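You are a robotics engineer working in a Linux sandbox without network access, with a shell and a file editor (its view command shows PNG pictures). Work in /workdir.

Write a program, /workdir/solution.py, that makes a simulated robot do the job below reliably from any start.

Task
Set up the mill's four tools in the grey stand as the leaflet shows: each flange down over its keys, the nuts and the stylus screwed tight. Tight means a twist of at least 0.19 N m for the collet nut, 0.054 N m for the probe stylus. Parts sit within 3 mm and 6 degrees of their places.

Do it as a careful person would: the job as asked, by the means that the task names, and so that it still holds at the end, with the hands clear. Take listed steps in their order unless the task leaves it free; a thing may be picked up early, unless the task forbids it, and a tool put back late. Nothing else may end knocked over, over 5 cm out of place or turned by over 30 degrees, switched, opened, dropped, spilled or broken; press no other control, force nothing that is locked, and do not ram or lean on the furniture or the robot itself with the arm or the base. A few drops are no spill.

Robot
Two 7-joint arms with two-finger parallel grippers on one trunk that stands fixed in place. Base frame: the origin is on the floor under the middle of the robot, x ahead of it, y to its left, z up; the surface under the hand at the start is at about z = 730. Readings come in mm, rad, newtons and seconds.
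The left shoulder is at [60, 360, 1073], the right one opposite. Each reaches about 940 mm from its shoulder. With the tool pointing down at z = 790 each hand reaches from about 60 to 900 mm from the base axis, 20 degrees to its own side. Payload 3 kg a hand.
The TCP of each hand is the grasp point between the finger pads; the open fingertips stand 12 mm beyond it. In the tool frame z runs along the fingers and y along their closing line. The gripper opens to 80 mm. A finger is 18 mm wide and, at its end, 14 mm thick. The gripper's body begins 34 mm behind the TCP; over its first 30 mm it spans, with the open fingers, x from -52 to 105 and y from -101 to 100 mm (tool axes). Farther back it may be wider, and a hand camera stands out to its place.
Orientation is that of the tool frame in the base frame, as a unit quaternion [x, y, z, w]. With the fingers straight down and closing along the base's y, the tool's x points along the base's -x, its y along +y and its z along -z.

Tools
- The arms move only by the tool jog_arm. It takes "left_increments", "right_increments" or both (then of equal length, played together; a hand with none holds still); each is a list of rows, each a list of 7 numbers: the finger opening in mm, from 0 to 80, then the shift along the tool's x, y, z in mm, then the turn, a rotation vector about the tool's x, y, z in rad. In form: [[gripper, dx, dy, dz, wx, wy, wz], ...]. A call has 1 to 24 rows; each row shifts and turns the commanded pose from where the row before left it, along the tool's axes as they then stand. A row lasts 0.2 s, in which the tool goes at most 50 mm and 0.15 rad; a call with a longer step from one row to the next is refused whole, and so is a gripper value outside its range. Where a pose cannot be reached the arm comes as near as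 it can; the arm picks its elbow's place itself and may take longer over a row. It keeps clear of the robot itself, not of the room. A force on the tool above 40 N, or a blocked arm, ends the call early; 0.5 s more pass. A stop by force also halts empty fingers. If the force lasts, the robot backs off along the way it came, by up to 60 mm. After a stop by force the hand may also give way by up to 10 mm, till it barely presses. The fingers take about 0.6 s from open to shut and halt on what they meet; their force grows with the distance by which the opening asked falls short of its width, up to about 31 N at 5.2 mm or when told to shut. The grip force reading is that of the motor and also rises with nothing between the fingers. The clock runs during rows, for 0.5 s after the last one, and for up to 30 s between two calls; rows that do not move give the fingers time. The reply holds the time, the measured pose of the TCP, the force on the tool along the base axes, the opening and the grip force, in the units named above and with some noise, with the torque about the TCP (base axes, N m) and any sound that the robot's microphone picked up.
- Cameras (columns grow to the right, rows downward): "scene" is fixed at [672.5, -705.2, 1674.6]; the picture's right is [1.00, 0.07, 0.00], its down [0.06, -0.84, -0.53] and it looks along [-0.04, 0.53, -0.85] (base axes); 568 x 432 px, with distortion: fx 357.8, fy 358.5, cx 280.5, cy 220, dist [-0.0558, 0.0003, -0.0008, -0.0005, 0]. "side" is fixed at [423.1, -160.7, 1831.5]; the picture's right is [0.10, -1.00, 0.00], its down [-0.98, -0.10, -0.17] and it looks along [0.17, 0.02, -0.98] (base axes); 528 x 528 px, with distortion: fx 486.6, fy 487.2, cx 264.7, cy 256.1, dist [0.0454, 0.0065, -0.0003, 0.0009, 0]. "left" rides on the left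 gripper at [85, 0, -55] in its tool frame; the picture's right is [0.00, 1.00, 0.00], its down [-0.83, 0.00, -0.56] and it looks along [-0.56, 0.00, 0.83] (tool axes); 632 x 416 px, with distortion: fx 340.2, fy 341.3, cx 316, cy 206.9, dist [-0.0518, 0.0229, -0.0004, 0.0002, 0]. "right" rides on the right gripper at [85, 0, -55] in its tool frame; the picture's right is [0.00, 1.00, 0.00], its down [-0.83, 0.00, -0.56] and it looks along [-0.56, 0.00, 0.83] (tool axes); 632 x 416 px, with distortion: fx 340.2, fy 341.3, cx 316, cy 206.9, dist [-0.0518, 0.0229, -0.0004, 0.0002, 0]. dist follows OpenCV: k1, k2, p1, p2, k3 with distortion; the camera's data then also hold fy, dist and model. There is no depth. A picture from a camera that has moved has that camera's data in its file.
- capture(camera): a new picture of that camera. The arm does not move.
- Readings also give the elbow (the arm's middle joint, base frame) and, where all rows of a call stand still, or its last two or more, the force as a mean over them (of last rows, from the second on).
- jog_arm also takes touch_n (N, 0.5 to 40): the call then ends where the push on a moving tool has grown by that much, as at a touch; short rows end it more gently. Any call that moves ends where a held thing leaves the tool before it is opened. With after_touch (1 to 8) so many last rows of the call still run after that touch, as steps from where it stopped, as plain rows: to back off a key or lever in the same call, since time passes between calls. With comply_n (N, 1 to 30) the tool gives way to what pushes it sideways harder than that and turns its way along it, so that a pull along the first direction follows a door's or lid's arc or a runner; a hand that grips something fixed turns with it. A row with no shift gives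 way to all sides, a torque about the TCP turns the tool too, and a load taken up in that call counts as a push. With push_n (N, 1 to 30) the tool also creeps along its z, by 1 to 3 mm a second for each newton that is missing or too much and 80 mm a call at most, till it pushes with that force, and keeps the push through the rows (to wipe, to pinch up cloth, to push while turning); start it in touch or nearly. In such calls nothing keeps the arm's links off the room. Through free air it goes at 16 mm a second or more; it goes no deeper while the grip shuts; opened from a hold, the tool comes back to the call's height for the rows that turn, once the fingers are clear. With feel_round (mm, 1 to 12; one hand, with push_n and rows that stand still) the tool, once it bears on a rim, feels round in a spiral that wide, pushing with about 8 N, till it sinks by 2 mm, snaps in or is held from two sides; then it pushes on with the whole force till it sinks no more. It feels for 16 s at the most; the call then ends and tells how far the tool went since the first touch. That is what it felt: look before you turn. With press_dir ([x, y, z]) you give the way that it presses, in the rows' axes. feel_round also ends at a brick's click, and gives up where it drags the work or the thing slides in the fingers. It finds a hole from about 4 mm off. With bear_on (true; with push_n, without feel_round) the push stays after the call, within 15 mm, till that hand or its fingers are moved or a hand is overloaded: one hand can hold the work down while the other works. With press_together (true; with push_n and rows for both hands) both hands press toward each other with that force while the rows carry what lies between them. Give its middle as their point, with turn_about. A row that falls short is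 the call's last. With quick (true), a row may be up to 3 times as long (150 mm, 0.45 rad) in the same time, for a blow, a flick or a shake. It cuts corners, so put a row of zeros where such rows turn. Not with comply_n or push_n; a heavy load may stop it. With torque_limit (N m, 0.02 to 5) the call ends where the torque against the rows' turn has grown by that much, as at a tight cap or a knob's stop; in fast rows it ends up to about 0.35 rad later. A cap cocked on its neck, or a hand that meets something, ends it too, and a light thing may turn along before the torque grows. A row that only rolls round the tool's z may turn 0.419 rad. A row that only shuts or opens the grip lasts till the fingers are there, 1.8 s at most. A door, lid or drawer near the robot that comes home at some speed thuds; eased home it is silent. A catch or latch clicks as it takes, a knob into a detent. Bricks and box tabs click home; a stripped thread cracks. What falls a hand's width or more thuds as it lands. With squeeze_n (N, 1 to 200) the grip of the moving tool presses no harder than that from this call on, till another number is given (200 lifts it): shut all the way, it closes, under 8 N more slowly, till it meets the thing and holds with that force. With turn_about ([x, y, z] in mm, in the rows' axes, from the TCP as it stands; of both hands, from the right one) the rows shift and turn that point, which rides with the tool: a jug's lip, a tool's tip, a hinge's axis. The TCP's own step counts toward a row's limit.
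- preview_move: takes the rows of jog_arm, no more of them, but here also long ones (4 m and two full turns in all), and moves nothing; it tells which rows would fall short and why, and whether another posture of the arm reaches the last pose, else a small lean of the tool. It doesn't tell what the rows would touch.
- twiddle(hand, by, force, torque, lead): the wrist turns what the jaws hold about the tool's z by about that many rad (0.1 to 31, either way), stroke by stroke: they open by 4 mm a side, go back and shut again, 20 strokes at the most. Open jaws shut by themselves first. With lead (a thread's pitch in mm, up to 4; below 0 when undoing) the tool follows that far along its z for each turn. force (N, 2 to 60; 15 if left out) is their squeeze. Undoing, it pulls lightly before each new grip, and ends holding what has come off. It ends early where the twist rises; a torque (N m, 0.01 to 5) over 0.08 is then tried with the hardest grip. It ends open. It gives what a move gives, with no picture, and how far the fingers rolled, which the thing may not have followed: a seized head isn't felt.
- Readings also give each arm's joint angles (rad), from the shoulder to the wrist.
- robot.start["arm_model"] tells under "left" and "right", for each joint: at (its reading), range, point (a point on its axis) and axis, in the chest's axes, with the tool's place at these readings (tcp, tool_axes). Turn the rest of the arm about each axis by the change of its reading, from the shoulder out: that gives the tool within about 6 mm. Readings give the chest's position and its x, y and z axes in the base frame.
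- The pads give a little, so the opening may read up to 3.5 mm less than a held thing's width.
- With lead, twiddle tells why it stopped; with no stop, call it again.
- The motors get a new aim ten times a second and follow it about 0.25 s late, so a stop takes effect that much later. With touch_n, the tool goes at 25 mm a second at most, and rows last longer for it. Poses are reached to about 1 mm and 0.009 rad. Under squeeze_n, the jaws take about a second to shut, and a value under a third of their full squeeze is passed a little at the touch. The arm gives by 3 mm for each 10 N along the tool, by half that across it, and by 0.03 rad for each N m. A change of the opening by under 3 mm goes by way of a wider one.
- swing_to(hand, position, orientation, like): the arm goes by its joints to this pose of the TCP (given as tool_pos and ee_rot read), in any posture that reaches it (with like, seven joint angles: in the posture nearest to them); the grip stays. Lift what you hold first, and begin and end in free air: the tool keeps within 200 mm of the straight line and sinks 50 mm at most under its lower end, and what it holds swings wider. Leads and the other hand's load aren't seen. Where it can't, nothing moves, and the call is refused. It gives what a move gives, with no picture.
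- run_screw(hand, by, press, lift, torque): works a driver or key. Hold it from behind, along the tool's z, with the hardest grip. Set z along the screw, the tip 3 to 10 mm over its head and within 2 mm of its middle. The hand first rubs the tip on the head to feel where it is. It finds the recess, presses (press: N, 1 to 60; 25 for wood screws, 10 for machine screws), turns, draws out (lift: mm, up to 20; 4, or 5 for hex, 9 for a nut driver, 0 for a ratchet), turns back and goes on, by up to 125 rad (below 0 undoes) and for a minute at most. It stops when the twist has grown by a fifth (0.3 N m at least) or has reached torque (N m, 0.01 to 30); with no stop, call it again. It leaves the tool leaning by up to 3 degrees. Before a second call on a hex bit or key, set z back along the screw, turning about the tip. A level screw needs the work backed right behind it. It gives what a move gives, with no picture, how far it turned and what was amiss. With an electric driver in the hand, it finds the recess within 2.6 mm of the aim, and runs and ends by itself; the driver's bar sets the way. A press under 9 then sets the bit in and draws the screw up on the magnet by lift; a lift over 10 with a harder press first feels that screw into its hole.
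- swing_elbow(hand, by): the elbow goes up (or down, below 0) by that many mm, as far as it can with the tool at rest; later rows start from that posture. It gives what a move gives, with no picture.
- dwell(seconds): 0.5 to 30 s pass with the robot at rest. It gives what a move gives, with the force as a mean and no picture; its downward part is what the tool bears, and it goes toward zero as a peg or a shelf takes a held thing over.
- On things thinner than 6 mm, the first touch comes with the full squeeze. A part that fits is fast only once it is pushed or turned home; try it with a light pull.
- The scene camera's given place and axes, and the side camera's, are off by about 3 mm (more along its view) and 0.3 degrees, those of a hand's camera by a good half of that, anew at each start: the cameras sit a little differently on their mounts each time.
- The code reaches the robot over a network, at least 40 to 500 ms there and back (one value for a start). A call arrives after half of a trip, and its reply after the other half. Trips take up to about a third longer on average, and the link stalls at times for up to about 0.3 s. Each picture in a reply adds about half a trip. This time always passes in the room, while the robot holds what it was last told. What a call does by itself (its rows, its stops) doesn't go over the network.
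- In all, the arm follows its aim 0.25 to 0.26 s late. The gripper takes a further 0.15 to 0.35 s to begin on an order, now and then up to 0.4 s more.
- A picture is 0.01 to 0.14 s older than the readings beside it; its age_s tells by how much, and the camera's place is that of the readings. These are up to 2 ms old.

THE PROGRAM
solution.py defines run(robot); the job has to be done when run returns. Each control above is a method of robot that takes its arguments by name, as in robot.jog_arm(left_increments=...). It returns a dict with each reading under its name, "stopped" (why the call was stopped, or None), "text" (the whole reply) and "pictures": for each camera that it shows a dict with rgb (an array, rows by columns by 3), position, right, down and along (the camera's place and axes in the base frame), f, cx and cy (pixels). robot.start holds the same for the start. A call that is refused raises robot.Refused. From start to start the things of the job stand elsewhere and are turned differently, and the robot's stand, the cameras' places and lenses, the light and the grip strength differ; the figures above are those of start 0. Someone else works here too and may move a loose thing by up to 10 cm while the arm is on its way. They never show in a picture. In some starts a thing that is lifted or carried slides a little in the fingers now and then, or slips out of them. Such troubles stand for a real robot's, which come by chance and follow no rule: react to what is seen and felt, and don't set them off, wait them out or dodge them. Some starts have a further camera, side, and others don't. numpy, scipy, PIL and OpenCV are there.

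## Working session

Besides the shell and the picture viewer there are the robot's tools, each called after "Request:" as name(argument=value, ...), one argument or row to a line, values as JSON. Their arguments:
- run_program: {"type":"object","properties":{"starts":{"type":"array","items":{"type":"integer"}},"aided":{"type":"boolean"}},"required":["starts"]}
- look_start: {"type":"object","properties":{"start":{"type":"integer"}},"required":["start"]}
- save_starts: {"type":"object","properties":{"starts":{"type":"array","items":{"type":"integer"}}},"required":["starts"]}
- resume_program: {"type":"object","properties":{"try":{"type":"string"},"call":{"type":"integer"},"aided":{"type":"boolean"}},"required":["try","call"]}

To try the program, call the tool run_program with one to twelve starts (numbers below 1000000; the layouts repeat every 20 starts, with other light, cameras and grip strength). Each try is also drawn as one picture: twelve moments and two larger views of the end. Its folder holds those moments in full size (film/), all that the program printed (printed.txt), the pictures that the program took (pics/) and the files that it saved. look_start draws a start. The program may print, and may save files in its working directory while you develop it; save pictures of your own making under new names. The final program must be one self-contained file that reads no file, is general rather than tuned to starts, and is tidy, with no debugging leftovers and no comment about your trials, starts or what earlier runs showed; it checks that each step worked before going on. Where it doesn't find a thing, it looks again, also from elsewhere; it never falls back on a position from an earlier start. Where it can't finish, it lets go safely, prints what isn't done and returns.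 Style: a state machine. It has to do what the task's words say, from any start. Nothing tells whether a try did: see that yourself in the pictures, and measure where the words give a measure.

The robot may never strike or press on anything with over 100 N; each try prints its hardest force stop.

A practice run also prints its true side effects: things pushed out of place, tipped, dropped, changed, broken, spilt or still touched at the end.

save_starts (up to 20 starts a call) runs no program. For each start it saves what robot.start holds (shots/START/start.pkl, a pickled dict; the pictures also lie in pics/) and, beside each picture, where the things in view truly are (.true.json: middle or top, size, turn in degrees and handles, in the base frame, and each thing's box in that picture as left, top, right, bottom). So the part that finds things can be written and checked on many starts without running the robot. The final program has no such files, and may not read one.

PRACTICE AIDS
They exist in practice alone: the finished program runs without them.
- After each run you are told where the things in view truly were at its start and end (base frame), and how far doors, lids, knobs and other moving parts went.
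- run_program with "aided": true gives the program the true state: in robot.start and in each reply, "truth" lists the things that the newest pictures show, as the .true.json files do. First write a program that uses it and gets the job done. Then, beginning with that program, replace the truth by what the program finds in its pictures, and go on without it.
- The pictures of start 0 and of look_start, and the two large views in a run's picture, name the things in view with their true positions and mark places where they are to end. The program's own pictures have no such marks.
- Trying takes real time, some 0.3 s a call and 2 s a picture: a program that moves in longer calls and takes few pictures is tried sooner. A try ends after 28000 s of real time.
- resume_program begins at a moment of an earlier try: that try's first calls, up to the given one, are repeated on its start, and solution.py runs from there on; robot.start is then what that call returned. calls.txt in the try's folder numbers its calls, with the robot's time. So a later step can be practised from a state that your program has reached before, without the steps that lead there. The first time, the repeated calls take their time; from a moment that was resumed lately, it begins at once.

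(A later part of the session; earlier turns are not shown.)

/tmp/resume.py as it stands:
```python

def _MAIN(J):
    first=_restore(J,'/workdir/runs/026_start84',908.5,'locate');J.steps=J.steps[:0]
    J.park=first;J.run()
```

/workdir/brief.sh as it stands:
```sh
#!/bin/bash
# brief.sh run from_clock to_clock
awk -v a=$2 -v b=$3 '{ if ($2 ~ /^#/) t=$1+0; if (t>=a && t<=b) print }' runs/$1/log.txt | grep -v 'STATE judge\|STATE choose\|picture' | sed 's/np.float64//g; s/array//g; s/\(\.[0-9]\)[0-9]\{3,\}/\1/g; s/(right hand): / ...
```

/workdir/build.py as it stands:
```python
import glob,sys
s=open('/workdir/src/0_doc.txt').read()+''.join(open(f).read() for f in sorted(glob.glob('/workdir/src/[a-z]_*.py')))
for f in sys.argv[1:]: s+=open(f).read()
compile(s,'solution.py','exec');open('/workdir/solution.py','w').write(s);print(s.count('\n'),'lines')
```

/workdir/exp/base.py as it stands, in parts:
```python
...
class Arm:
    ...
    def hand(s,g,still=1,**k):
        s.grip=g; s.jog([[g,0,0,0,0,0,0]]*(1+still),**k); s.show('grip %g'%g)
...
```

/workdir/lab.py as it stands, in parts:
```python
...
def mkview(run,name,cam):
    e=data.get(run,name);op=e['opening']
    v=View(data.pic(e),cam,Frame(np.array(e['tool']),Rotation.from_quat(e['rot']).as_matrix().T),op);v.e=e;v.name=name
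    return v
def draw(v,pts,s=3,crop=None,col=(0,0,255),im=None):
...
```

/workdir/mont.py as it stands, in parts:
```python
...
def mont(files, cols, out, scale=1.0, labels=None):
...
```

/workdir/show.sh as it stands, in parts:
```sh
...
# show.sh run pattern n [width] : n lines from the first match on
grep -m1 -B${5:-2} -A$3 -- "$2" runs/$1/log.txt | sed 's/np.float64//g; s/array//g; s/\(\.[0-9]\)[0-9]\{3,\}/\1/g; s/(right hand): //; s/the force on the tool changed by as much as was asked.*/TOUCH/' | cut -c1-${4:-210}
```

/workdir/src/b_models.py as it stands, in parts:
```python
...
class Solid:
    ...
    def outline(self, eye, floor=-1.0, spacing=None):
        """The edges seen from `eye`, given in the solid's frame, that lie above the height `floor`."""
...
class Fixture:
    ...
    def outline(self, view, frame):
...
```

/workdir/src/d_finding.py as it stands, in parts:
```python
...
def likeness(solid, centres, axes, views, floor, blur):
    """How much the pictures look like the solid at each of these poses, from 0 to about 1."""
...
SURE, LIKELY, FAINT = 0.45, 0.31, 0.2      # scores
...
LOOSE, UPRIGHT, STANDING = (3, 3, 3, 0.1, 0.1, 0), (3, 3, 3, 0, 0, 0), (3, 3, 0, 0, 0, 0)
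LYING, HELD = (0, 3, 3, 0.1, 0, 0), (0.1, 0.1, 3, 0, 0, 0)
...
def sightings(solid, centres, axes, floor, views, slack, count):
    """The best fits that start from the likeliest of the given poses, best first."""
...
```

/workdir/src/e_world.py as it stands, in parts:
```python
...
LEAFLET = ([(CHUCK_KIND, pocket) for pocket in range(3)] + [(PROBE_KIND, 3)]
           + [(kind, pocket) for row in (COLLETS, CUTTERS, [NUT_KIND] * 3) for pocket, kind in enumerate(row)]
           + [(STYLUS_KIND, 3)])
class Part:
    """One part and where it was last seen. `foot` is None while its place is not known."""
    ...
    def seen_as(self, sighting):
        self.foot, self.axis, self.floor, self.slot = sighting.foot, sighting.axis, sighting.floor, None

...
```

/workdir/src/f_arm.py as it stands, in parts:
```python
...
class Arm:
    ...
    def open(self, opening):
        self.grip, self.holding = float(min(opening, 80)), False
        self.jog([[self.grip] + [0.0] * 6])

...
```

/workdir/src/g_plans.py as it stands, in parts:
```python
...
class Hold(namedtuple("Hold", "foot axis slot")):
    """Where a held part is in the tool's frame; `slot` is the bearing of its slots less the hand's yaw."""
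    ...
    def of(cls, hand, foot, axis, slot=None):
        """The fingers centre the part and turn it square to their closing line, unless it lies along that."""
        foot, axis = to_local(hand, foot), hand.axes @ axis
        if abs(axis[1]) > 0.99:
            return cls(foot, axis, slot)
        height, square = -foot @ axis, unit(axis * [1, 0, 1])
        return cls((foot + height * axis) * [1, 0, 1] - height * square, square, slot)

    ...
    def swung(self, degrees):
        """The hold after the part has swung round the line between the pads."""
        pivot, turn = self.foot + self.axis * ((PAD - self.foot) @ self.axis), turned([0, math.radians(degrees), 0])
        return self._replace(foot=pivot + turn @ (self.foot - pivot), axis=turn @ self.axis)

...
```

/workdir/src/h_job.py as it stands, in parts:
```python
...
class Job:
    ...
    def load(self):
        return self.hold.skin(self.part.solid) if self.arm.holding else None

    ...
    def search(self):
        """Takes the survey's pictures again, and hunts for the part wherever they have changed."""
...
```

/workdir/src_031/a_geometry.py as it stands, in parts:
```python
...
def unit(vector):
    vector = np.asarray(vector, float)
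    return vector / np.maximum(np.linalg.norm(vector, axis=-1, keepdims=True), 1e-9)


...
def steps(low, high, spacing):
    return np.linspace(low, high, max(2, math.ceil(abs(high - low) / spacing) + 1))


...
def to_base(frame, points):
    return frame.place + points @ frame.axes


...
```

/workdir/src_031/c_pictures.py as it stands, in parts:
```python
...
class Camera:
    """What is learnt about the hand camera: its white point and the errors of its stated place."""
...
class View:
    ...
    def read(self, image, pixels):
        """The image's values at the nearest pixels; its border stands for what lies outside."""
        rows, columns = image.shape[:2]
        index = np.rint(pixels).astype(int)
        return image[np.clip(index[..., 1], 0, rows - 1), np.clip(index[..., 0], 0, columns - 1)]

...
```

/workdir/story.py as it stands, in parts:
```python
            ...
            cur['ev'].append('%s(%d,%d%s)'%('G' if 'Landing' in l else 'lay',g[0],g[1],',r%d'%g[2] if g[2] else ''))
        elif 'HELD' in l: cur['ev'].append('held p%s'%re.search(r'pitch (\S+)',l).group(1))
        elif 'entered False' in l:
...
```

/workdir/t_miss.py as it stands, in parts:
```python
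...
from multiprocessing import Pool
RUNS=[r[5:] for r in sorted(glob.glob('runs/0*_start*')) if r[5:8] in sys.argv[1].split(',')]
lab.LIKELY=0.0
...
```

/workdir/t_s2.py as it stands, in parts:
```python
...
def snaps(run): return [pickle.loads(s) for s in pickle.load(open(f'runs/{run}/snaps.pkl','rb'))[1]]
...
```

```bash
cd /workdir && ./brief.sh 032_start99 385 470 200 | cut -c1-200 | head -40; head -c 1500 runs/032_start97/calls.txt | cut -c1-220; grep -c . runs/032_start97/calls.txt; grep -n dwell runs/032_start97/calls.txt | head -3 | cut -c1-400
```

```text
 386.0 #224 STATE carry ('end mill', 0) att 1
 396.1 #227 STATE insert ('end mill', 0) att 1
 397.3 #228 2 {'touch_n': 5} [670.5 -66. 976.7] yaw -1 p 0 F [-0.6, 0.0, 0.8] Tz 0.0 op 15.1 j7 0.314 ['stopped in row 2 TOUCH
 399.2 #230 17 {'touch_n': 4} [670.7 -66. 976.7] yaw -1 p 0 F [-0.7, -0.6, -0.1] Tz 0.01 op 15.1 j7 0.316 ['stopped in row 2 TOUCH
 HELD [ 0.5 -0. 64.7] pitch 0.0 foot [670.4 -65.9 912. ] centre [670.3 -65.9 949. ] 
 entered False [670.3 -66.6 824. ] height 88.0
 402.3 #234 18 {'touch_n': 4} [672. -66. 976.8] yaw -0 p 0 F [0.6, -0.3, 0.4] Tz 0.01 op 15.1 j7 0.314 ['stopped in row 3 TOUCH
 entered False [671.5 -66.6 824. ] height 88.1
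 405.2 #237 18 {'touch_n': 4} [672.1 -64.1 976.9] yaw -0 p 0 F [0.0, 0.6, -0.4] Tz 0.0 op 15.1 j7 0.319 ['stopped in row 3 TOUCH
 entered False [670.9 -65.6 824. ] height 88.2
 408.2 #240 18 {'touch_n': 4} [669.6 -65.1 976.7] yaw -1 p 0 F [0.5, -0.6, 0.9] Tz -0.01 op 15.1 j7 0.321 ['stopped in row 4 TOUCH
 entered False [669.7 -65.6 824. ] height 88.0
 411.1 #243 18 {'touch_n': 4} [668.9 -65.7 976.5] yaw -0 p 0 F [-0.4, 0.2, -0.9] Tz 0.01 op 15.1 j7 0.321 ['stopped in row 3 TOUCH
 entered False [669.1 -66.6 824. ] height 87.8
 413.9 #246 18 {'touch_n': 4} [670.6 -66.2 976.6] yaw -0 p 0 F [0.3, 0.7, 0.9] Tz 0.0 op 15.1 j7 0.319 ['stopped in row 3 TOUCH
 entered False [669.7 -67.7 824. ] height 87.9
 416.8 #249 18 {'touch_n': 4} [671.5 -66.8 976.7] yaw -0 p 0 F [-0.4, -0.6, 0.6] Tz 0.0 op 15.1 j7 0.319 ['stopped in row 3 TOUCH
 entered False [670.9 -67.7 824. ] height 88.0
 422.8 #252 18 {'touch_n': 4} [673.7 -65.8 923.4] yaw -0 p 0 F [0.8, -1.1, -0.5] Tz 0.02 op 15.1 j7 0.304 ['stopped in row 18 TOUCH
 entered True [672.7 -66.6 824. ] height 34.7
 424.9 #254 STATE locate ('end mill', 0) att 1
 SEEN search 0.00 centre [670.3 -66.6 897. ] foot z 860.0 tilt 0.0 bearing 0 slot None 
 429.0 #258 STATE search ('end mill', 0) att 1.5
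 cpu search 13.7
 LEADS None [(0.46, ([756.6, 8.2, 728.4]), 86), (0.45, ([743.4, 11.1, 751.2]), 126), (0.44, ([558.2, 56.4, 826.2]), 88), (0.44, ([528.6, 86. , 829.1]), 93), (0.43, ([557.7, 56.3, 826.1]), 92)]
 cpu search 13.7
 450.3 #272 STATE follow_lead ('end mill', 0) att 4.5
 450.3 #272 STATE locate ('end mill', 0) att 4.5
 SEEN judge 0.38 centre [752.2 10.7 738. ] foot z 738.4 tilt 90.6 bearing 35 slot None 
 470.0 #276 STATE grasp ('end mill', 0) att 5.5
 GRIP Pose(place=([761.8, 17.3, 742.9]), yaw=(4.7), pitch=(0.0), roll=0.0) op 80 merit 6.1 hold Hold(foot=([48.7, -0. , 4.4]), axis=([-1., 0., 0.]), slot=None) None Pose(place=([ 513.4, -224.6, 743. ]
1 2.0 s jog_arm
2 3.9 s jog_arm
3 4.0 s capture
4 6.2 s jog_arm
5 6.4 s capture
6 8.6 s jog_arm
7 8.8 s capture
8 15.6 s jog_arm
9 20.6 s jog_arm
10 24.0 s jog_arm
11 24.2 s capture
12 27.6 s jog_arm
13 27.8 s capture
14 31.3 s jog_arm
15 31.5 s capture
16 35.0 s jog_arm
17 35.2 s capture
18 43.1 s jog_arm
19 43.3 s capture
20 46.2 s jog_arm
21 46.4 s capture
22 54.1 s jog_arm
23 54.3 s capture
24 57.2 s jog_arm
25 57.4 s capture
26 58.0 s preview_move
27 59.5 s jog_arm
28 60.8 s jog_arm
29 61.7 s jog_arm
30 63.8 s jog_arm
31 66.0 s jog_arm
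32 70.7 s jog_arm
33 76.0 s jog_arm
34 78.6 s jog_arm
35 79.7 s jog_arm
36 80.6 s jog_arm
37 81.7 s jog_arm
38 82.6 s jog_arm
39 83.5 s jog_arm
40 88.9 s jog_arm
41 90.8 s jog_arm
42 92.1 s jog_arm
43 93.3 s jog_arm
44 94.7 s jog_arm
45 94.9 s capture
46 98.0 s jog_arm
47 98.2 s capture
48 100.6 s jog_arm
49 100.8 s capture
50 103.7 s jog_arm
51 103.8 s capture
52 104.5 s preview_move
53 106.2 s jog_arm
54 107.5 s jog_arm
55 108.3 s jog_arm
56 110.4 s jog_arm
57 112.8 s jog_arm
58 117.6 s jog_arm
59 122.6 s jog_arm
60 125.2 s jog_arm
61 126.3 s jog_arm
62 127.2 s jog_arm
63 128.3 s jog_arm
64 129.2 s jog_arm
65 130.1 s jog_arm
66 135.6 s jog_arm
67 137.2 s jog_arm
68 138.5 s jog_arm
69 139.5 s jog_arm
70 140.8 s jog_arm
71 141.0 s capture
72 144.1 s jog_arm
73 144.2 s capture
74 147.2 s jog_arm
75 147.4 s capture
76 150.2 s jog_arm
77 150.4 s capture
78 151.1 s preview_move
79 152.9 s jog_arm
80 154.2 s jog_arm
81 155.1 s jog_arm
82 157.2 
661
340:340 634.0 s dwell
341:341 635.2 s dwell
343:343 638.0 s dwell
```

```bash
cd /workdir && grep -n "picture" runs/032_start99/log.txt | awk '$2>360 && $2<430' ; python - <<'E'
import glob,cv2,numpy as np,re
f=sorted(glob.glob('runs/032_start99/pics/*_right.png'),key=lambda x:int(x.split('/')[-1].split('_')[0]))[1:]
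L=[(float(l.split()[0]),int(l.split()[-1])) for l in open('runs/032_start99/log.txt') if ' picture ' in l]
k=[i for t,i in L if 398<t<430];print(k,[f[i] for i in k])
ims=[cv2.imread(f[i]) for i in k]
a=cv2.resize(ims[0][100:416,160:476],None,fx=2,fy=2,interpolation=cv2.INTER_CUBIC)
b=cv2.resize(ims[1],None,fx=632/416*0.66,fy=632/416*0.66)
b=np.vstack([b,np.zeros((632-b.shape[0],b.shape[1],3),np.uint8)])
cv2.imwrite('v/h99.png',np.hstack([a,b]))
E
grep -n "^ *4[12][0-9]\.[0-9] #" runs/032_start99/log.txt | sed -n 8,14p | cut -c1-220
```

```text
303:    365.1 #211 picture 40
305:    367.9 #213 picture 41
311:    370.6 #215 picture 42
313:    374.0 #217 picture 43
333:    399.2 #231 picture 44
368:    426.1 #256 picture 45
370:    429.0 #258 picture 46
[44, 45, 46] ['runs/032_start99/pics/267_right.png', 'runs/032_start99/pics/294_right.png', 'runs/032_start99/pics/296_right.png']
360:    417.6 #250 1  [671.1 -66.7 980.1] yaw -0 p 0 F [-0.2, -0.2, -1.4] Tz -0.02 op 15.1 j7 0.321 
361:    418.4 #251 1  [672.9 -65.2 980.4] yaw -1 p 0 F [0.7, -0.3, -2.0] Tz -0.01 op 15.1 j7 0.323 
362:    422.8 #252 18 {'touch_n': 4} [673.7 -65.8 923.4] yaw -0 p 0 F [0.8, -1.1, -0.5] Tz 0.02 op 15.1 j7 0.304 ['stopped in row 18 (right hand): the force on the tool changed by as much as was asked; the commanded pose
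364:    423.8 #253 1  [673.8 -65.8 924.5] yaw -0 p 0 F [0.1, 0.4, 0.3] Tz 0.01 op 33.1 j7 0.304 
365:    424.9 #254 2  [674.4 -66.1 957.5] yaw -1 p 0 F [-0.5, -0.5, -0.6] Tz 0.03 op 33.1 j7 0.318 
366: 424.9 #254 STATE locate ('end mill', 0) att 1
367:    426.1 #255 2  [670.5 -66.9 986.7] yaw -6 p 0 F [-0.2, 0.2, -0.4] Tz 0.04 op 79.9 j7 0.414 
```

View /workdir/v/h99.png

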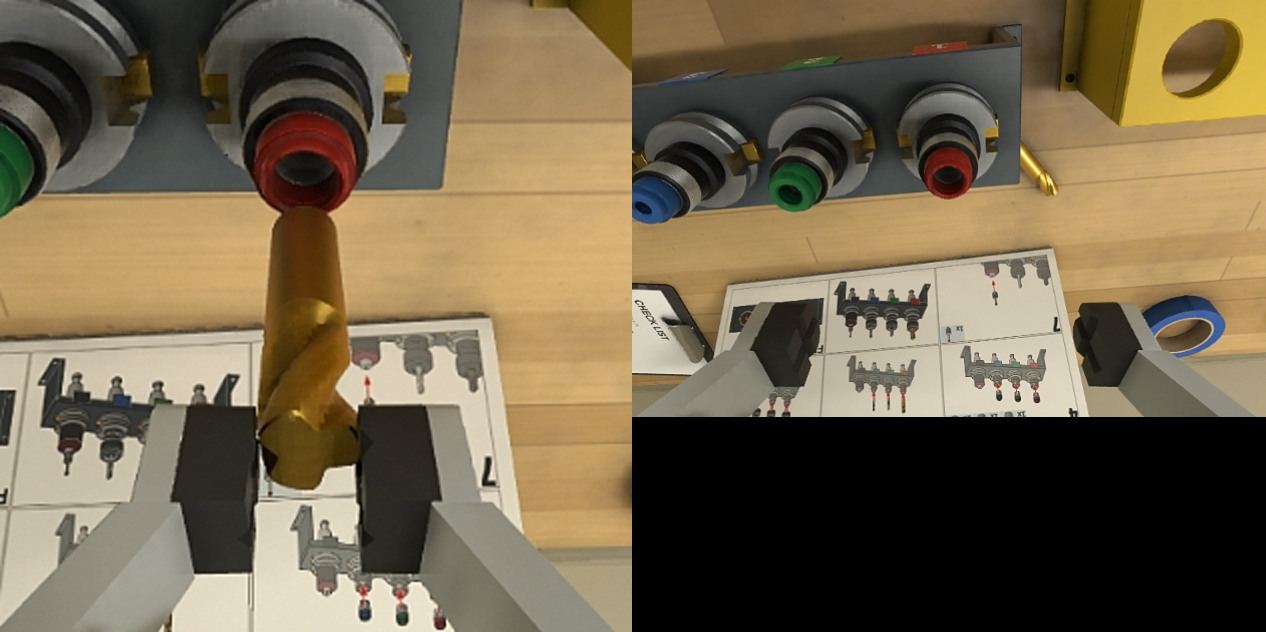

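```bash
cd /workdir && cat lab.py | cut -c1-220; cat t_cl.py | cut -c1-220; cat res.sh; grep -h -B3 "HELD" runs/02[2-9]*/log.txt runs/03*/log.txt | grep -c HELD
```

```text
import glob,json,cv2,numpy as np,data
from mont import mont
np.set_printoptions(suppress=True,linewidth=220,precision=2)
for f in sorted(glob.glob('/workdir/src/[a-z]_*.py')): exec(compile(open(f).read(),f,'exec'))
def mkview(run,name,cam):
    e=data.get(run,name);op=e['opening']
    v=View(data.pic(e),cam,Frame(np.array(e['tool']),Rotation.from_quat(e['rot']).as_matrix().T),op);v.e=e;v.name=name
    return v
def draw(v,pts,s=3,crop=None,col=(0,0,255),im=None):
    if im is None:
        im=np.ascontiguousarray(v.rgb[:,:,::-1]).copy();im[v.clear==0]//=2
        im=cv2.resize(im,None,fx=s,fy=s,interpolation=cv2.INTER_CUBIC)
    uv=v.project(pts)
    for u,w in (uv+0.5)*s-0.5: cv2.circle(im,(int(u*16),int(w*16)),12,col,-1,cv2.LINE_AA,4)
    if crop:
        c=((uv.min(0)+uv.max(0))/2*s).astype(int);im=cv2.copyMakeBorder(im,crop,crop,crop,crop,0)
        c=np.clip(c,0,[632*s,416*s])+crop;im=im[c[1]-crop:c[1]+crop,c[0]-crop:c[0]+crop]
    return np.ascontiguousarray(im[::-1,::-1])
"""offline replay of a close look: t_cl.py run clock"""
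from t_s2 import *
def locates(run):
    L=open(f'runs/{run}/log.txt').read().split('\n');S=snaps(run);out=[]
    for i,l in enumerate(L):
        if 'STATE locate' not in l: continue
        t=float(l.split()[0]);pics=[];seen=''
        for m in L[i+1:]:
            if 'STATE' in m: break
            if ' picture ' in m: pics.append(m.split()[-1])
            if 'SEEN' in m: seen=m
        d=[d for d in S if d['state']=='locate' and abs(d['clock']-t)<0.06]
        if pics and d: out.append((t,d[0],pics,seen))
    return out
def look(run,d,pics):
    cam=Camera();vars(cam).update(d['camera']);W=world(d);p=W.parts[d['part']]
    return W,p,[mkview(run,x,cam) for x in pics]
if __name__=='__main__':
    run=sys.argv[1];t,d,pics,seen=min(locates(run),key=lambda s:abs(s[0]-float(sys.argv[2])));print(t,seen)
    W,p,V=look(run,d,pics);s=W.close_look(p,V,0);print(s);p.seen_as(s)
    mont([draw(v,p.outline(v.eye),2) for v in V],2,'v/a.png',0.6)
#!/bin/bash
# res.sh run clock state [more_steps] [extra.py] : builds a solution that resumes there
cat > /tmp/resume.py <<EOT

def _MAIN(J):
    first=_restore(J,'/workdir/runs/$1',$2,'$3');J.steps=J.steps[:${4:-0}]
    J.park=first;J.run()
EOT
python build.py debug.py $5 /tmp/resume.py
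grep "STATE $3" runs/$1/log.txt | grep "^ *$2 "
140
```

```bash
cd /workdir && grep -n "def snaps" -A6 t_s2.py | cut -c1-200; cat > t_hold.py <<'E'
"""replay of the hold checks at insertion"""
from t_s2 import *
import re,pickle
def cases():
    out=[]
    for d in sorted(glob.glob('runs/0*_start*')):
        run=d[5:]
        if int(run[:3])<20: continue
        try: L=open(d+'/log.txt').read().replace('np.float64','').replace('array','').split('\n');S=snaps(run)
        except Exception: continue
        st=who=grip=pic=None;seen=0
        for i,l in enumerate(L):
            m=re.search(r"^ *([\d.]+) #\d+ STATE (\w+) \('(.*)', (\d)\)",l)
            if m: t,st,who=float(m.group(1)),m.group(2),m.group(3)
            if 'GRIP' in l:
                m=re.search(r'hold Hold\(foot=\(\[(.*?)\]\), axis=\(\[(.*?)\]',l);grip=[np.array(x.split(','),float) for x in m.groups()]
            if ' picture ' in l: pic=l.split()[-1]
            if 'HELD' in l and st=='insert' and who not in('chuck','probe'):
                nxt=[]
                for x in L[i+1:]:
                    if 'entered' in x: nxt.append(x.split()[1][0]+x.split('height ')[1])
                    if 'SEEN' in x: nxt.append(x.split()[1]);break
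                cam=[s for s in S if s['clock']<=t]
                if cam: out.append((run,t,who,grip,pic,cam[-1]['camera'],l,nxt))
    return out
if __name__=='__main__':
    C=cases();pickle.dump(C,open('/tmp/holds.pkl','wb'));last=None
    for k,(run,t,who,grip,pic,cam,l,nxt) in enumerate(C):
        if run.startswith('020_start2'): continue
        print(k,run,t,who,grip[0],'|',l.split('foot')[0][6:],l.split('TRUE')[1][:48] if 'TRUE' in l else '',nxt[0],len(nxt)-1,nxt[-2:])
E
python t_hold.py | cut -c1-210
```

```text
4:def snaps(run): return [pickle.loads(s) for s in pickle.load(open(f'runs/{run}/snaps.pkl','rb'))[1]]
5-def world(d):
6-    W=World();W.bench=d['bench'];W.holes=d.get('holes',[])
7-    for f,x in zip((W.stand,W.rack,W.tray),d['fx']): f.frame=Frame(*x)
8-    for p,x in zip(W.parts,d['parts']): vars(p).update(x)
9-    return W
10-def searches(run):
0 020_start14 1026.4 red collet [ 0.  0. 35.] |  [ 0.5  0.  35.5] pitch 0.0   [669.0, -68.0, 885.0] yaw -107.0 tilt 2 z [867. T44.3 1 ['T44.3', 'judge']
1 020_start14 1433.8 end mill [ 0.  0. 64.] |  [ 0.2  0.  64.5] pitch 0.0   [669.0, -68.0, 907.0] yaw -121.0 tilt 0 z [870. T45.9 1 ['T45.9', 'judge']
2 020_start15 2087.0 nut [ 0.  0. 25.] |  [ 0.8  0.  24. ] pitch 0.0   [664.0, -149.0, 904.0] yaw -80.0 tilt 1 z [891. F66.8 3 ['T53.2', 'judge']
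3 020_start16 545.8 chamfer mill [39.2  0.  33.1] |  [39.6  0.  34.7] pitch 60.8   [671.0, -149.0, 928.0] yaw -11.0 tilt 0 z [893. F70.3 3 ['T37.1', 'judge']
4 020_start16 681.8 drill [-44.6  -0.   11.2] |  [-43.9  -0.   11.1] pitch -89.9   [672.0, -231.0, 936.0] yaw 149.0 tilt 8 z [896. F71.3 7 ['T63.7', 'judge']
5 020_start17 519.5 nut [ 0.  0. 25.] |  [ 0.3 -0.  25.7] pitch 0.0   [675.0, -67.0, 927.0] yaw -96.0 tilt 1 z [914.0 F90.6 13 ['T53.5', 'judge']
6 020_start18 1018.2 red collet [ 8.2 -0.  28.3] |  [ 8.5  0.  29.2] pitch 27.3   [672.0, -66.0, 889.0] yaw 44.0 tilt 0 z [871.0, T47.8 1 ['T47.8', 'judge']
7 020_start18 1117.1 blue collet [-21.5   0.   21.8] |  [-25.5   0.   25. ] pitch -52.2   [670.0, -230.0, 883.0] yaw -66.0 tilt 1 z [865. T37.3 1 ['T37.3', 'judge']
22 022_start41 565.3 chamfer mill [ 0.  0. 60.] |  [ 0.3  0.  59.6] pitch 0.0   F69.3 4 ['T41.8', 'judge']
23 022_start44 410.5 end mill [ 0.  0. 64.] |  [ 0.2  0.  63.7] pitch 0.0   F69.1 6 ['T36.1', 'judge']
24 022_start45 393.0 chamfer mill [ 0.  0. 60.] |  [-0.2 -0.  59.5] pitch 0.0   F69.0 5 ['T36.0', 'judge']
25 022_start46 472.6 chamfer mill [38.9  0.  33.6] |  [39.2  0.  34.6] pitch 59.9   F70.5 6 ['T50.2', 'judge']
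26 022_start47 744.7 drill [ 0.  0. 70.] |  [ 0.   0.  69.7] pitch 0.0   T44.8 1 ['T44.8', 'judge']
27 022_start49 544.0 green collet [24.1  0.  17.8] |  [24.7  0.  17.1] pitch 62.4   T41.7 1 ['T41.7', 'judge']
28 022_start49 638.1 end mill [ 0.  0. 64.] |  [ 0.3 -0.  64.9] pitch 0.0   T48.2 1 ['T48.2', 'judge']
29 024_start58 310.1 red collet [ 7.7  0.  29.6] |  [ 7.9  0.  30. ] pitch 32.4   T43.0 1 ['T43.0', 'judge']
30 025_start71 475.9 chamfer mill [ 0.  0. 60.] |  [-0.4  0.  59.9] pitch 0.0   F69.7 4 ['T35.8', 'judge']
31 025_start72 1353.3 stylus [11.6 -0.  12.7] |  [11.4  0.  12.4] pitch 70.6   F76.1 5 ['T74.7', 'judge']
32 026_start77 1009.4 stylus [ 0.  0. 22.] |  [-0.2 -0.  22.7] pitch 0.0   F78.6 3 ['T73.2', 'judge']
33 026_start79 408.0 blue collet [ 0.  0. 35.] |  [-1.5 -0.  34.3] pitch 0.0   T41.1 1 ['T41.1', 'judge']
34 026_start82 306.4 red collet [ 0.  0. 35.] |  [-0.1  0.  33.6] pitch 0.0   T41.6 1 ['T41.6', 'judge']
35 028_start40 506.2 red collet [-21.5   0.   21.8] |  [-21.8   0.   21. ] pitch -52.1   [669.0, -67.0, 888.0] yaw 69.0 tilt 5 z [869.0, T48.8 1 ['T48.8', 'judge']
36 028_start41 1065.4 blue collet [13.6  0.  28.6] |  [13.1  0.  27.7] pitch 30.3   [670.0, -232.0, 884.0] yaw -90.0 tilt 0 z [867. T42.9 1 ['T42.9', 'judge']
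37 028_start41 1253.9 end mill [ 0.  0. 64.] |  [ 1.1 -0.  64.8] pitch 0.0   [671.0, -66.0, 929.0] yaw -146.0 tilt 0 z [892. F68.2 5 ['T35.9', 'judge']
38 028_start43 338.7 red collet [ 0.  0. 35.] |  [-0.1 -0.  35.4] pitch 0.0   [670.0, -66.0, 884.0] yaw -77.0 tilt 0 z [866.0 T42.4 1 ['T42.4', 'judge']
39 028_start43 723.9 blue collet [14.2  0.  29.6] |  [14.2  0.  28.6] pitch 30.1   [671.0, -230.0, 883.0] yaw -90.0 tilt 1 z [865. T41.2 1 ['T41.2', 'judge']
40 030_start40 671.4 drill [ 0.  0. 70.] |  [ 1.1  0.  69.1] pitch 0.0   [671.0, -232.0, 934.0] yaw -114.0 tilt 0 z [894 F70.1 5 ['T36.2', 'judge']
41 030_start42 1119.3 chamfer mill [ 0.  0. 60.] |  [-1.   0.  59.9] pitch 0.0   [668.0, -148.0, 929.0] yaw -143.0 tilt 0 z [894 F69.7 7 ['T35.9', 'judge']
42 031_start42 1038.4 chamfer mill [ 0.  0. 60.] |  [ 0.4 -0.  77.7] pitch 0.0   [674.0, -147.0, 930.0] yaw -139.0 tilt 2 z [895 F67.0 5 ['T31.9', 'judge']
43 031_start45 568.1 blue collet [ 0.  0. 35.] |  [ 0.2  0.  34.9] pitch 0.0   [669.0, -232.0, 887.0] yaw -129.0 tilt 0 z [869 T45.5 1 ['T45.5', 'judge']
44 031_start45 1465.6 nut [ 0.  0. 25.] |  [ 0.1 -0.  24.5] pitch 0.0   [669.0, -148.0, 922.0] yaw -98.0 tilt 18 z [901 F84.9 31 ['T56.7', 'search']
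45 031_start46 525.4 red collet [19.8 -0.  19.4] |  [19.5  0.  19.8] pitch 64.3   [670.0, -66.0, 886.0] yaw -136.0 tilt 6 z [867. T45.1 1 ['T45.1', 'judge']
46 031_start46 629.4 green collet [20.5  0.  23.3] |  [20.1 -0.  23.7] pitch 54.7   [671.0, -148.0, 896.0] yaw -144.0 tilt 7 z [877 F55.2 5 ['T45.8', 'judge']
47 031_start46 859.6 blue collet [ 0.  0. 35.] |  [-0.3  0.  34.9] pitch 0.0   [669.0, -232.0, 884.0] yaw -129.0 tilt 0 z [866 T42.6 1 ['T42.6', 'judge']
48 031_start46 2111.1 stylus [-9.6  0.  15.4] |  [-8.4  0.  14.7] pitch -60.3   [671.0, -314.0, 925.0] yaw 35.0 tilt 1 z [900.0 F76.1 31 ['F76.9', 'judge']
49 032_start90 345.4 red collet [-21.5   0.   21.8] |  [-22.4   0.   23.2] pitch -51.7   T40.9 1 ['T40.9', 'judge']
50 032_start90 422.5 blue collet [-11.9   0.   29.5] |  [-12.4   0.   29.7] pitch -25.9   T40.8 1 ['T40.8', 'judge']
51 032_start91 473.4 chamfer mill [ 0.  0. 60.] |  [-0.1  0.  60.3] pitch 0.0   F69.4 2 ['T36.1', 'judge']
52 032_start91 526.5 drill [ 0.  0. 70.] |  [-0.4 -0.  69.5] pitch 0.0   F70.7 2 ['T35.6', 'judge']
53 032_start95 408.4 end mill [ 0.  0. 64.] |  [-0.1  0.  64.5] pitch 0.0   F68.4 5 ['T55.8', 'judge']
54 032_start98 463.9 drill [ 0.  0. 70.] |  [ 0.1 -0.  69.9] pitch 0.0   F68.9 4 ['T36.1', 'judge']
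55 032_start99 396.1 end mill [ 0.  0. 64.] |  [ 0.5 -0.  64.7] pitch 0.0   F88.0 8 ['T34.7', 'search']
56 032_start99 562.5 chamfer mill [ 0.  0. 60.] |  [-1.5  0.  59.8] pitch 0.0   F69.1 5 ['T36.0', 'judge']
57 032_start99 1377.1 stylus [ 5.6  0.  18.5] |  [ 4.4 -0.  18.2] pitch 45.4   T73.4 1 ['T73.4', 'judge']
```

```bash
cd /workdir && cat > t_hold2.py <<'E'
from t_s2 import *
import pickle
C=pickle.load(open('/tmp/holds.pkl','rb'));K={k.name:k for k,_ in LEAFLET};ims=[]
for k,(run,t,who,grip,pic,cv,l,nxt) in enumerate(C):
    if run.startswith('020_start2'): continue
    cam=Camera();vars(cam).update(cv);view=mkview(run,pic,cam);solid=K[who].solid
    ax=unit(grip[1]);H=Hold(grip[0],ax,None)
    import re
    p=float(re.search(r'pitch (\S+)',l).group(1))
    H=Hold(grip[0],np.array([-math.sin(math.radians(p)),0,-math.cos(math.radians(p))]),None)
    swings=steps(-24,24,1.5)
    holds,slides=[H.swung(s) for s in swings],solid.length/2+steps(-22,4,0.5)[:,None]
    centres=np.concatenate([to_base(view.hand,h.foot+slides*h.axis) for h in holds])
    axes=np.repeat([h.axis@view.hand.axes for h in holds],len(slides),0)
    exp=likeness(solid,to_base(view.hand,H.foot+solid.length/2*H.axis)[None],H.axis@view.hand.axes,[view],-1,0.7)[0]
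    out=[]
    for slack in (HELD,LOOSE):
        for s in sightings(solid,centres,axes,-1,[view],slack,4)[:1]:
            h=Hold.of(view.hand,s.foot,s.axis);out.append('%.2f d%s dp%.0f%s'%(s.score,(h.foot-H.foot).round(0)[::2],h.pitch-H.pitch,' TAKEN' if s.score>max(FAINT,1.2*exp) and np.linalg.norm(h.foot-H.foot)>2 else ''))
    print(k,who,nxt[0],'exp %.2f'%exp,' | '.join(out))
    if k in(42,44,55):
        P=Part(K[who]);P.seen_as(s);ims.append(draw(view,P.outline(view.eye),2,220))
mont(ims,3,'v/a.png',1.0)
E
python t_hold2.py
```

```text
Traceback (most recent call last):
  File "/workdir/t_hold2.py", line 6, in <module>
    cam=Camera();vars(cam).update(cv);view=mkview(run,pic,cam);solid=K[who].solid
                                           ~~~~~~^^^^^^^^^^^^^
  File "/workdir/lab.py", line 6, in mkview
    e=data.get(run,name);op=e['opening']
  File "/workdir/data.py", line 18, in get
    return [e for e in _c[run] if e['name']==name][0]
           ~~~~~~~~~~~~~~~~~~~~~~~~~~~~~~~~~~~~~~~^^^
IndexError: list index out of range
```

View /workdir/v/a.png

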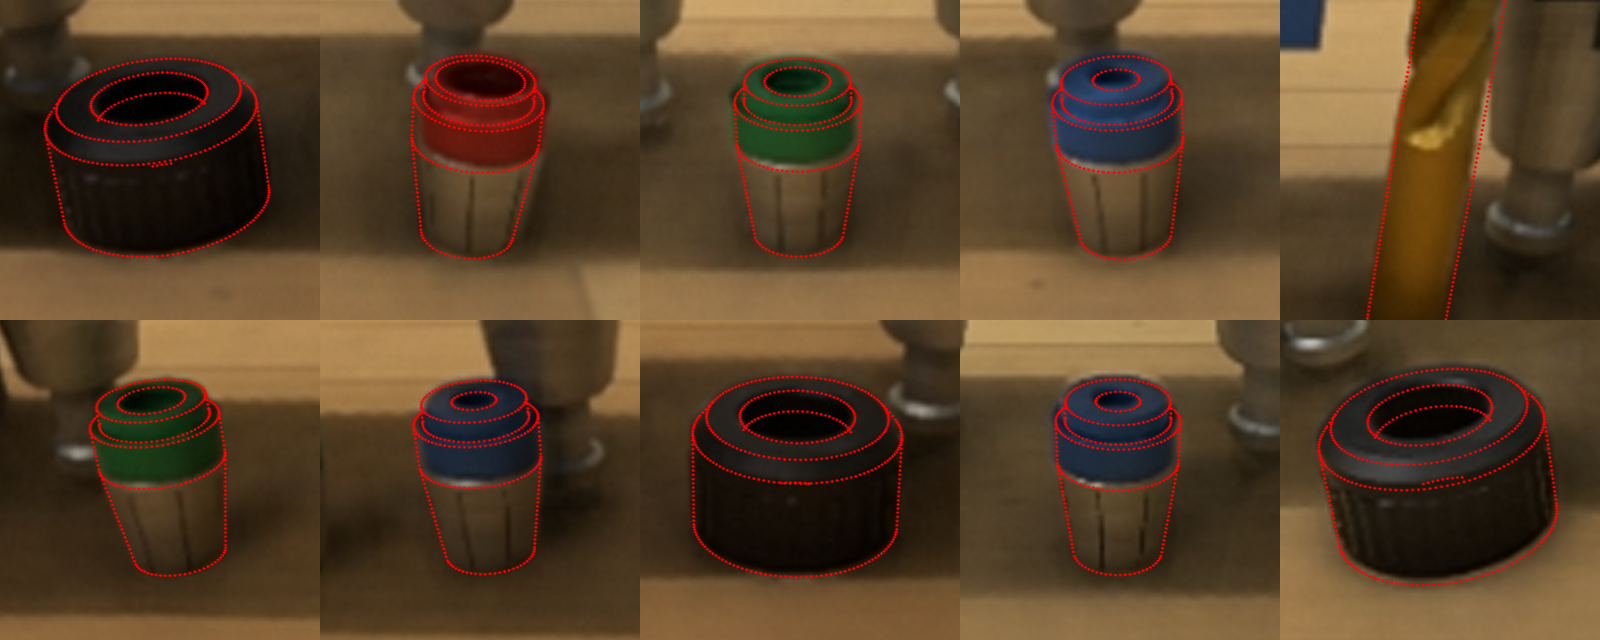

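```bash
cd /workdir && sed -i 's/^    cam=Camera();vars(cam).update(cv);view=mkview(run,pic,cam);solid=K\[who\].solid/    cam=Camera();vars(cam).update(cv);solid=K[who].solid\n    try: view=mkview(run,pic,cam)\n    except IndexError: continue/' t_hold2.py && rm -f v/a.png && python t_hold2.py
```

```text
22 chamfer mill F69.3 exp 0.53 0.57 d[-14.  21.] dp-10 | 0.58 d[-1.  2.] dp3
23 end mill F69.1 exp 0.50 0.57 d[-3.  3.] dp-3 | 0.63 d[-2.  2.] dp-2 TAKEN
24 chamfer mill F69.0 exp 0.54 0.65 d[-17.  21.] dp-12 TAKEN | 0.61 d[-2.  2.] dp3
25 chamfer mill F70.5 exp 0.50 0.71 d[-12.  18.] dp-24 TAKEN | 0.65 d[-2.  5.] dp-3 TAKEN
26 drill T44.8 exp 0.05 0.35 d[-26.  -9.] dp-24 TAKEN | 0.35 d[-26.  -9.] dp-24 TAKEN
27 green collet T41.7 exp 0.17 0.29 d[ 2. -2.] dp6 TAKEN | 0.31 d[ 4. -3.] dp6 TAKEN
28 end mill T48.2 exp 0.22 0.52 d[-16.  -2.] dp-15 TAKEN | 0.47 d[-12.  -5.] dp-16 TAKEN
29 red collet T43.0 exp 0.34 0.35 d[-1.  0.] dp-2 | 0.28 d[-1.  1.] dp1
30 chamfer mill F69.7 exp 0.37 0.43 d[-17.  21.] dp-12 | 0.52 d[-1.  2.] dp4 TAKEN
31 stylus F76.1 exp 0.17 0.25 d[-3.  4.] dp-19 TAKEN | 0.18 d[-3.  4.] dp-22
32 stylus F78.6 exp 0.31 0.36 d[-1.  1.] dp-2 | 0.30 d[ 1. -1.] dp0
33 blue collet T41.1 exp 0.02 0.32 d[ 3. -2.] dp6 TAKEN | 0.31 d[ 4. -1.] dp7 TAKEN
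34 red collet T41.6 exp 0.26 0.42 d[ 3. -0.] dp5 TAKEN | 0.39 d[2. 1.] dp5 TAKEN
35 red collet T48.8 exp 0.41 0.53 d[-6.  2.] dp-3 TAKEN | 0.57 d[-7.  2.] dp-5 TAKEN
36 blue collet T42.9 exp -0.11 0.36 d[-1. -2.] dp-0 | 0.34 d[-1. -1.] dp0
37 end mill F68.2 exp 0.54 0.58 d[-2.  0.] dp0 | 0.51 d[-1.  2.] dp0
38 red collet T42.4 exp 0.29 0.35 d[4. 1.] dp8 TAKEN | 0.34 d[5. 1.] dp9 TAKEN
39 blue collet T41.2 exp -0.11 0.27 d[-1. -1.] dp0 | 0.31 d[-1. -1.] dp1
40 drill F70.1 exp 0.38 0.43 d[-20.  18.] dp-14 | 0.41 d[1. 1.] dp5
41 chamfer mill F69.7 exp 0.29 0.52 d[-1. -1.] dp0 | 0.52 d[-2.  1.] dp0 TAKEN
42 chamfer mill F67.0 exp 0.29 0.48 d[-20.  12.] dp-17 TAKEN | 0.56 d[ 2. 16.] dp8 TAKEN
43 blue collet T45.5 exp 0.24 0.34 d[ 2. -0.] dp3 | 0.34 d[ 1. -1.] dp2
44 nut F84.9 exp 0.13 0.63 d[ 6. -3.] dp18 TAKEN | 0.61 d[ 6. -2.] dp18 TAKEN
45 red collet T45.1 exp 0.05 0.19 d[-1.  3.] dp-6 | 0.21 d[-0.  2.] dp-5 TAKEN
46 green collet F55.2 exp 0.19 0.40 d[1. 1.] dp0 | 0.48 d[-6.  5.] dp-9 TAKEN
47 blue collet T42.6 exp 0.33 0.34 d[ 3. -0.] dp6 | 0.34 d[3. 0.] dp7
48 stylus F76.1 exp 0.44 0.59 d[ 2. -1.] dp0 TAKEN | 0.58 d[-1. -0.] dp-2
49 red collet T40.9 exp 0.46 0.55 d[-4.  6.] dp5 | 0.54 d[-4.  5.] dp2
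50 blue collet T40.8 exp 0.38 0.45 d[-4. -3.] dp-10 TAKEN | 0.47 d[-3. -4.] dp-10 TAKEN
51 chamfer mill F69.4 exp 0.50 0.54 d[-14.  19.] dp-10 | 0.64 d[-2.  1.] dp0 TAKEN
52 drill F70.7 exp 0.40 0.52 d[-14.  20.] dp-9 TAKEN | 0.63 d[-11.  16.] dp-11 TAKEN
53 end mill F68.4 exp 0.45 0.57 d[-2.  0.] dp0 | 0.54 d[-12.  16.] dp-12 TAKEN
54 drill F68.9 exp 0.12 0.26 d[-12.  -4.] dp-11 TAKEN | 0.31 d[-16.  17.] dp-14 TAKEN
55 end mill F88.0 exp 0.11 0.46 d[-23.  17.] dp-16 TAKEN | 0.61 d[-14.  18.] dp-10 TAKEN
56 chamfer mill F69.1 exp 0.44 0.61 d[-19.  20.] dp-14 TAKEN | 0.56 d[-12.  13.] dp-11 TAKEN
57 stylus T73.4 exp 0.08 0.27 d[12.  9.] dp5 TAKEN | 0.27 d[12.  9.] dp3 TAKEN
```

```bash
cd /workdir && cat > t_hold3.py <<'E'
from t_s2 import *
import pickle,re
C=pickle.load(open('/tmp/holds.pkl','rb'));K={k.name:k for k,_ in LEAFLET};ims=[]
for k,(run,t,who,grip,pic,cv,l,nxt) in enumerate(C):
    if run.startswith('020_start2') or nxt[0][0]!='F' or who=='nut': continue
    cam=Camera();vars(cam).update(cv);kind=K[who];solid=kind.solid
    try: view=mkview(run,pic,cam)
    except IndexError: continue
    p=float(re.search(r'pitch (\S+)',l).group(1))
    H=Hold(grip[0],np.array([-math.sin(math.radians(p)),0,-math.cos(math.radians(p))]),None)
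    height=to_base(view.hand,H.foot)[2]-824;slide=height-kind.mouth
    holds=[H.swung(s) for s in steps(-24,24,1)];slides=solid.length/2-slide-steps(0,3,1)[:,None]
    centres=np.concatenate([to_base(view.hand,h.foot+slides*h.axis) for h in holds])
    axes=np.repeat([h.axis@view.hand.axes for h in holds],len(slides),0)
    exp=likeness(solid,to_base(view.hand,H.foot+solid.length/2*H.axis)[None],H.axis@view.hand.axes,[view],-1,0.7)[0]
    s=sightings(solid,centres,axes,-1,[view],HELD,4)[0];h=Hold.of(view.hand,s.foot,s.axis)
    print(k,who,'height %.1f exp %.2f'%(height,exp),'%.2f d%s dp%.0f'%(s.score,(h.foot-H.foot).round(1)[::2],h.pitch-H.pitch),'centre',(s.foot+s.axis*solid.length/2).round(1),l.split('TRUE')[1][:42] if 'TRUE' in l else '')
    if k in(42,55):
        P=Part(kind);P.seen_as(s);ims.append(draw(view,P.outline(view.eye),3,260))
mont(ims,2,'v/a.png',1.0)
E
python t_hold3.py
```

```text
22 chamfer mill height 68.9 exp 0.53 0.59 d[ 0.  -0.2] dp0 centre [ 671.4 -149.   928.1] 
23 end mill height 68.6 exp 0.50 0.51 d[-2.1 -0.6] dp-2 centre [672.3 -65.6 930.1] 
24 chamfer mill height 68.3 exp 0.54 0.50 d[-2.  -0.7] dp-2 centre [ 671.8 -149.1  928. ] 
25 chamfer mill height 71.2 exp 0.50 0.71 d[-11.8  17.6] dp-24 centre [ 677.2 -146.3  928.6] 
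30 chamfer mill height 69.5 exp 0.37 0.36 d[-1. -1.] dp0 centre [ 670.9 -149.   929.5] 
31 stylus height 75.8 exp 0.17 0.25 d[-2.7  3.7] dp-19 centre [ 667.8 -315.2  924.2] 
32 stylus height 76.6 exp 0.31 0.36 d[-0.3  0.8] dp0 centre [ 669.5 -312.7  924.2] 
37 end mill height 68.8 exp 0.54 0.50 d[-1.1  1.3] dp0 centre [671.1 -66.3 928.5]  [671.0, -66.0, 929.0] yaw -146.0 tilt 0 z
40 drill height 69.1 exp 0.38 0.42 d[-4.8  1.3] dp-4 centre [ 674.  -232.4  931.7]  [671.0, -232.0, 934.0] yaw -114.0 tilt 0 
41 chamfer mill height 69.4 exp 0.29 0.50 d[-1.9 -1.4] dp-2 centre [ 668.3 -147.9  929.7]  [668.0, -148.0, 929.0] yaw -143.0 tilt 0 
42 chamfer mill height 84.5 exp 0.29 0.48 d[-9.7 12.2] dp-8 centre [ 676.3 -147.1  931. ]  [674.0, -147.0, 930.0] yaw -139.0 tilt 2 
46 green collet height 55.2 exp 0.19 0.34 d[-2.6 -1.3] dp-1 centre [ 669.7 -148.7  899.3]  [671.0, -148.0, 896.0] yaw -144.0 tilt 7 
48 stylus height 74.8 exp 0.44 0.56 d[ 0.2 -0.4] dp-1 centre [ 671.2 -314.2  923.6]  [671.0, -314.0, 925.0] yaw 35.0 tilt 1 z 
51 chamfer mill height 69.5 exp 0.50 0.59 d[-1.   0.2] dp0 centre [ 670.  -148.   928.3] 
52 drill height 70.0 exp 0.40 0.49 d[-1.2  0.7] dp0 centre [ 668.  -230.4  933.3] 
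53 end mill height 68.8 exp 0.45 0.56 d[-2.2  1.5] dp-2 centre [670.1 -66.9 928.3] 
54 drill height 68.7 exp 0.12 0.25 d[-12.3  -3.7] dp-11 centre [ 674.6 -230.9  935.7] 
55 end mill height 88.7 exp 0.11 0.46 d[-23.8  16.9] dp-17 centre [683.9 -66.  931.3] 
56 chamfer mill height 68.9 exp 0.44 0.51 d[-1.9 -2.3] dp-2 centre [ 668.8 -148.5  930.2] 
```

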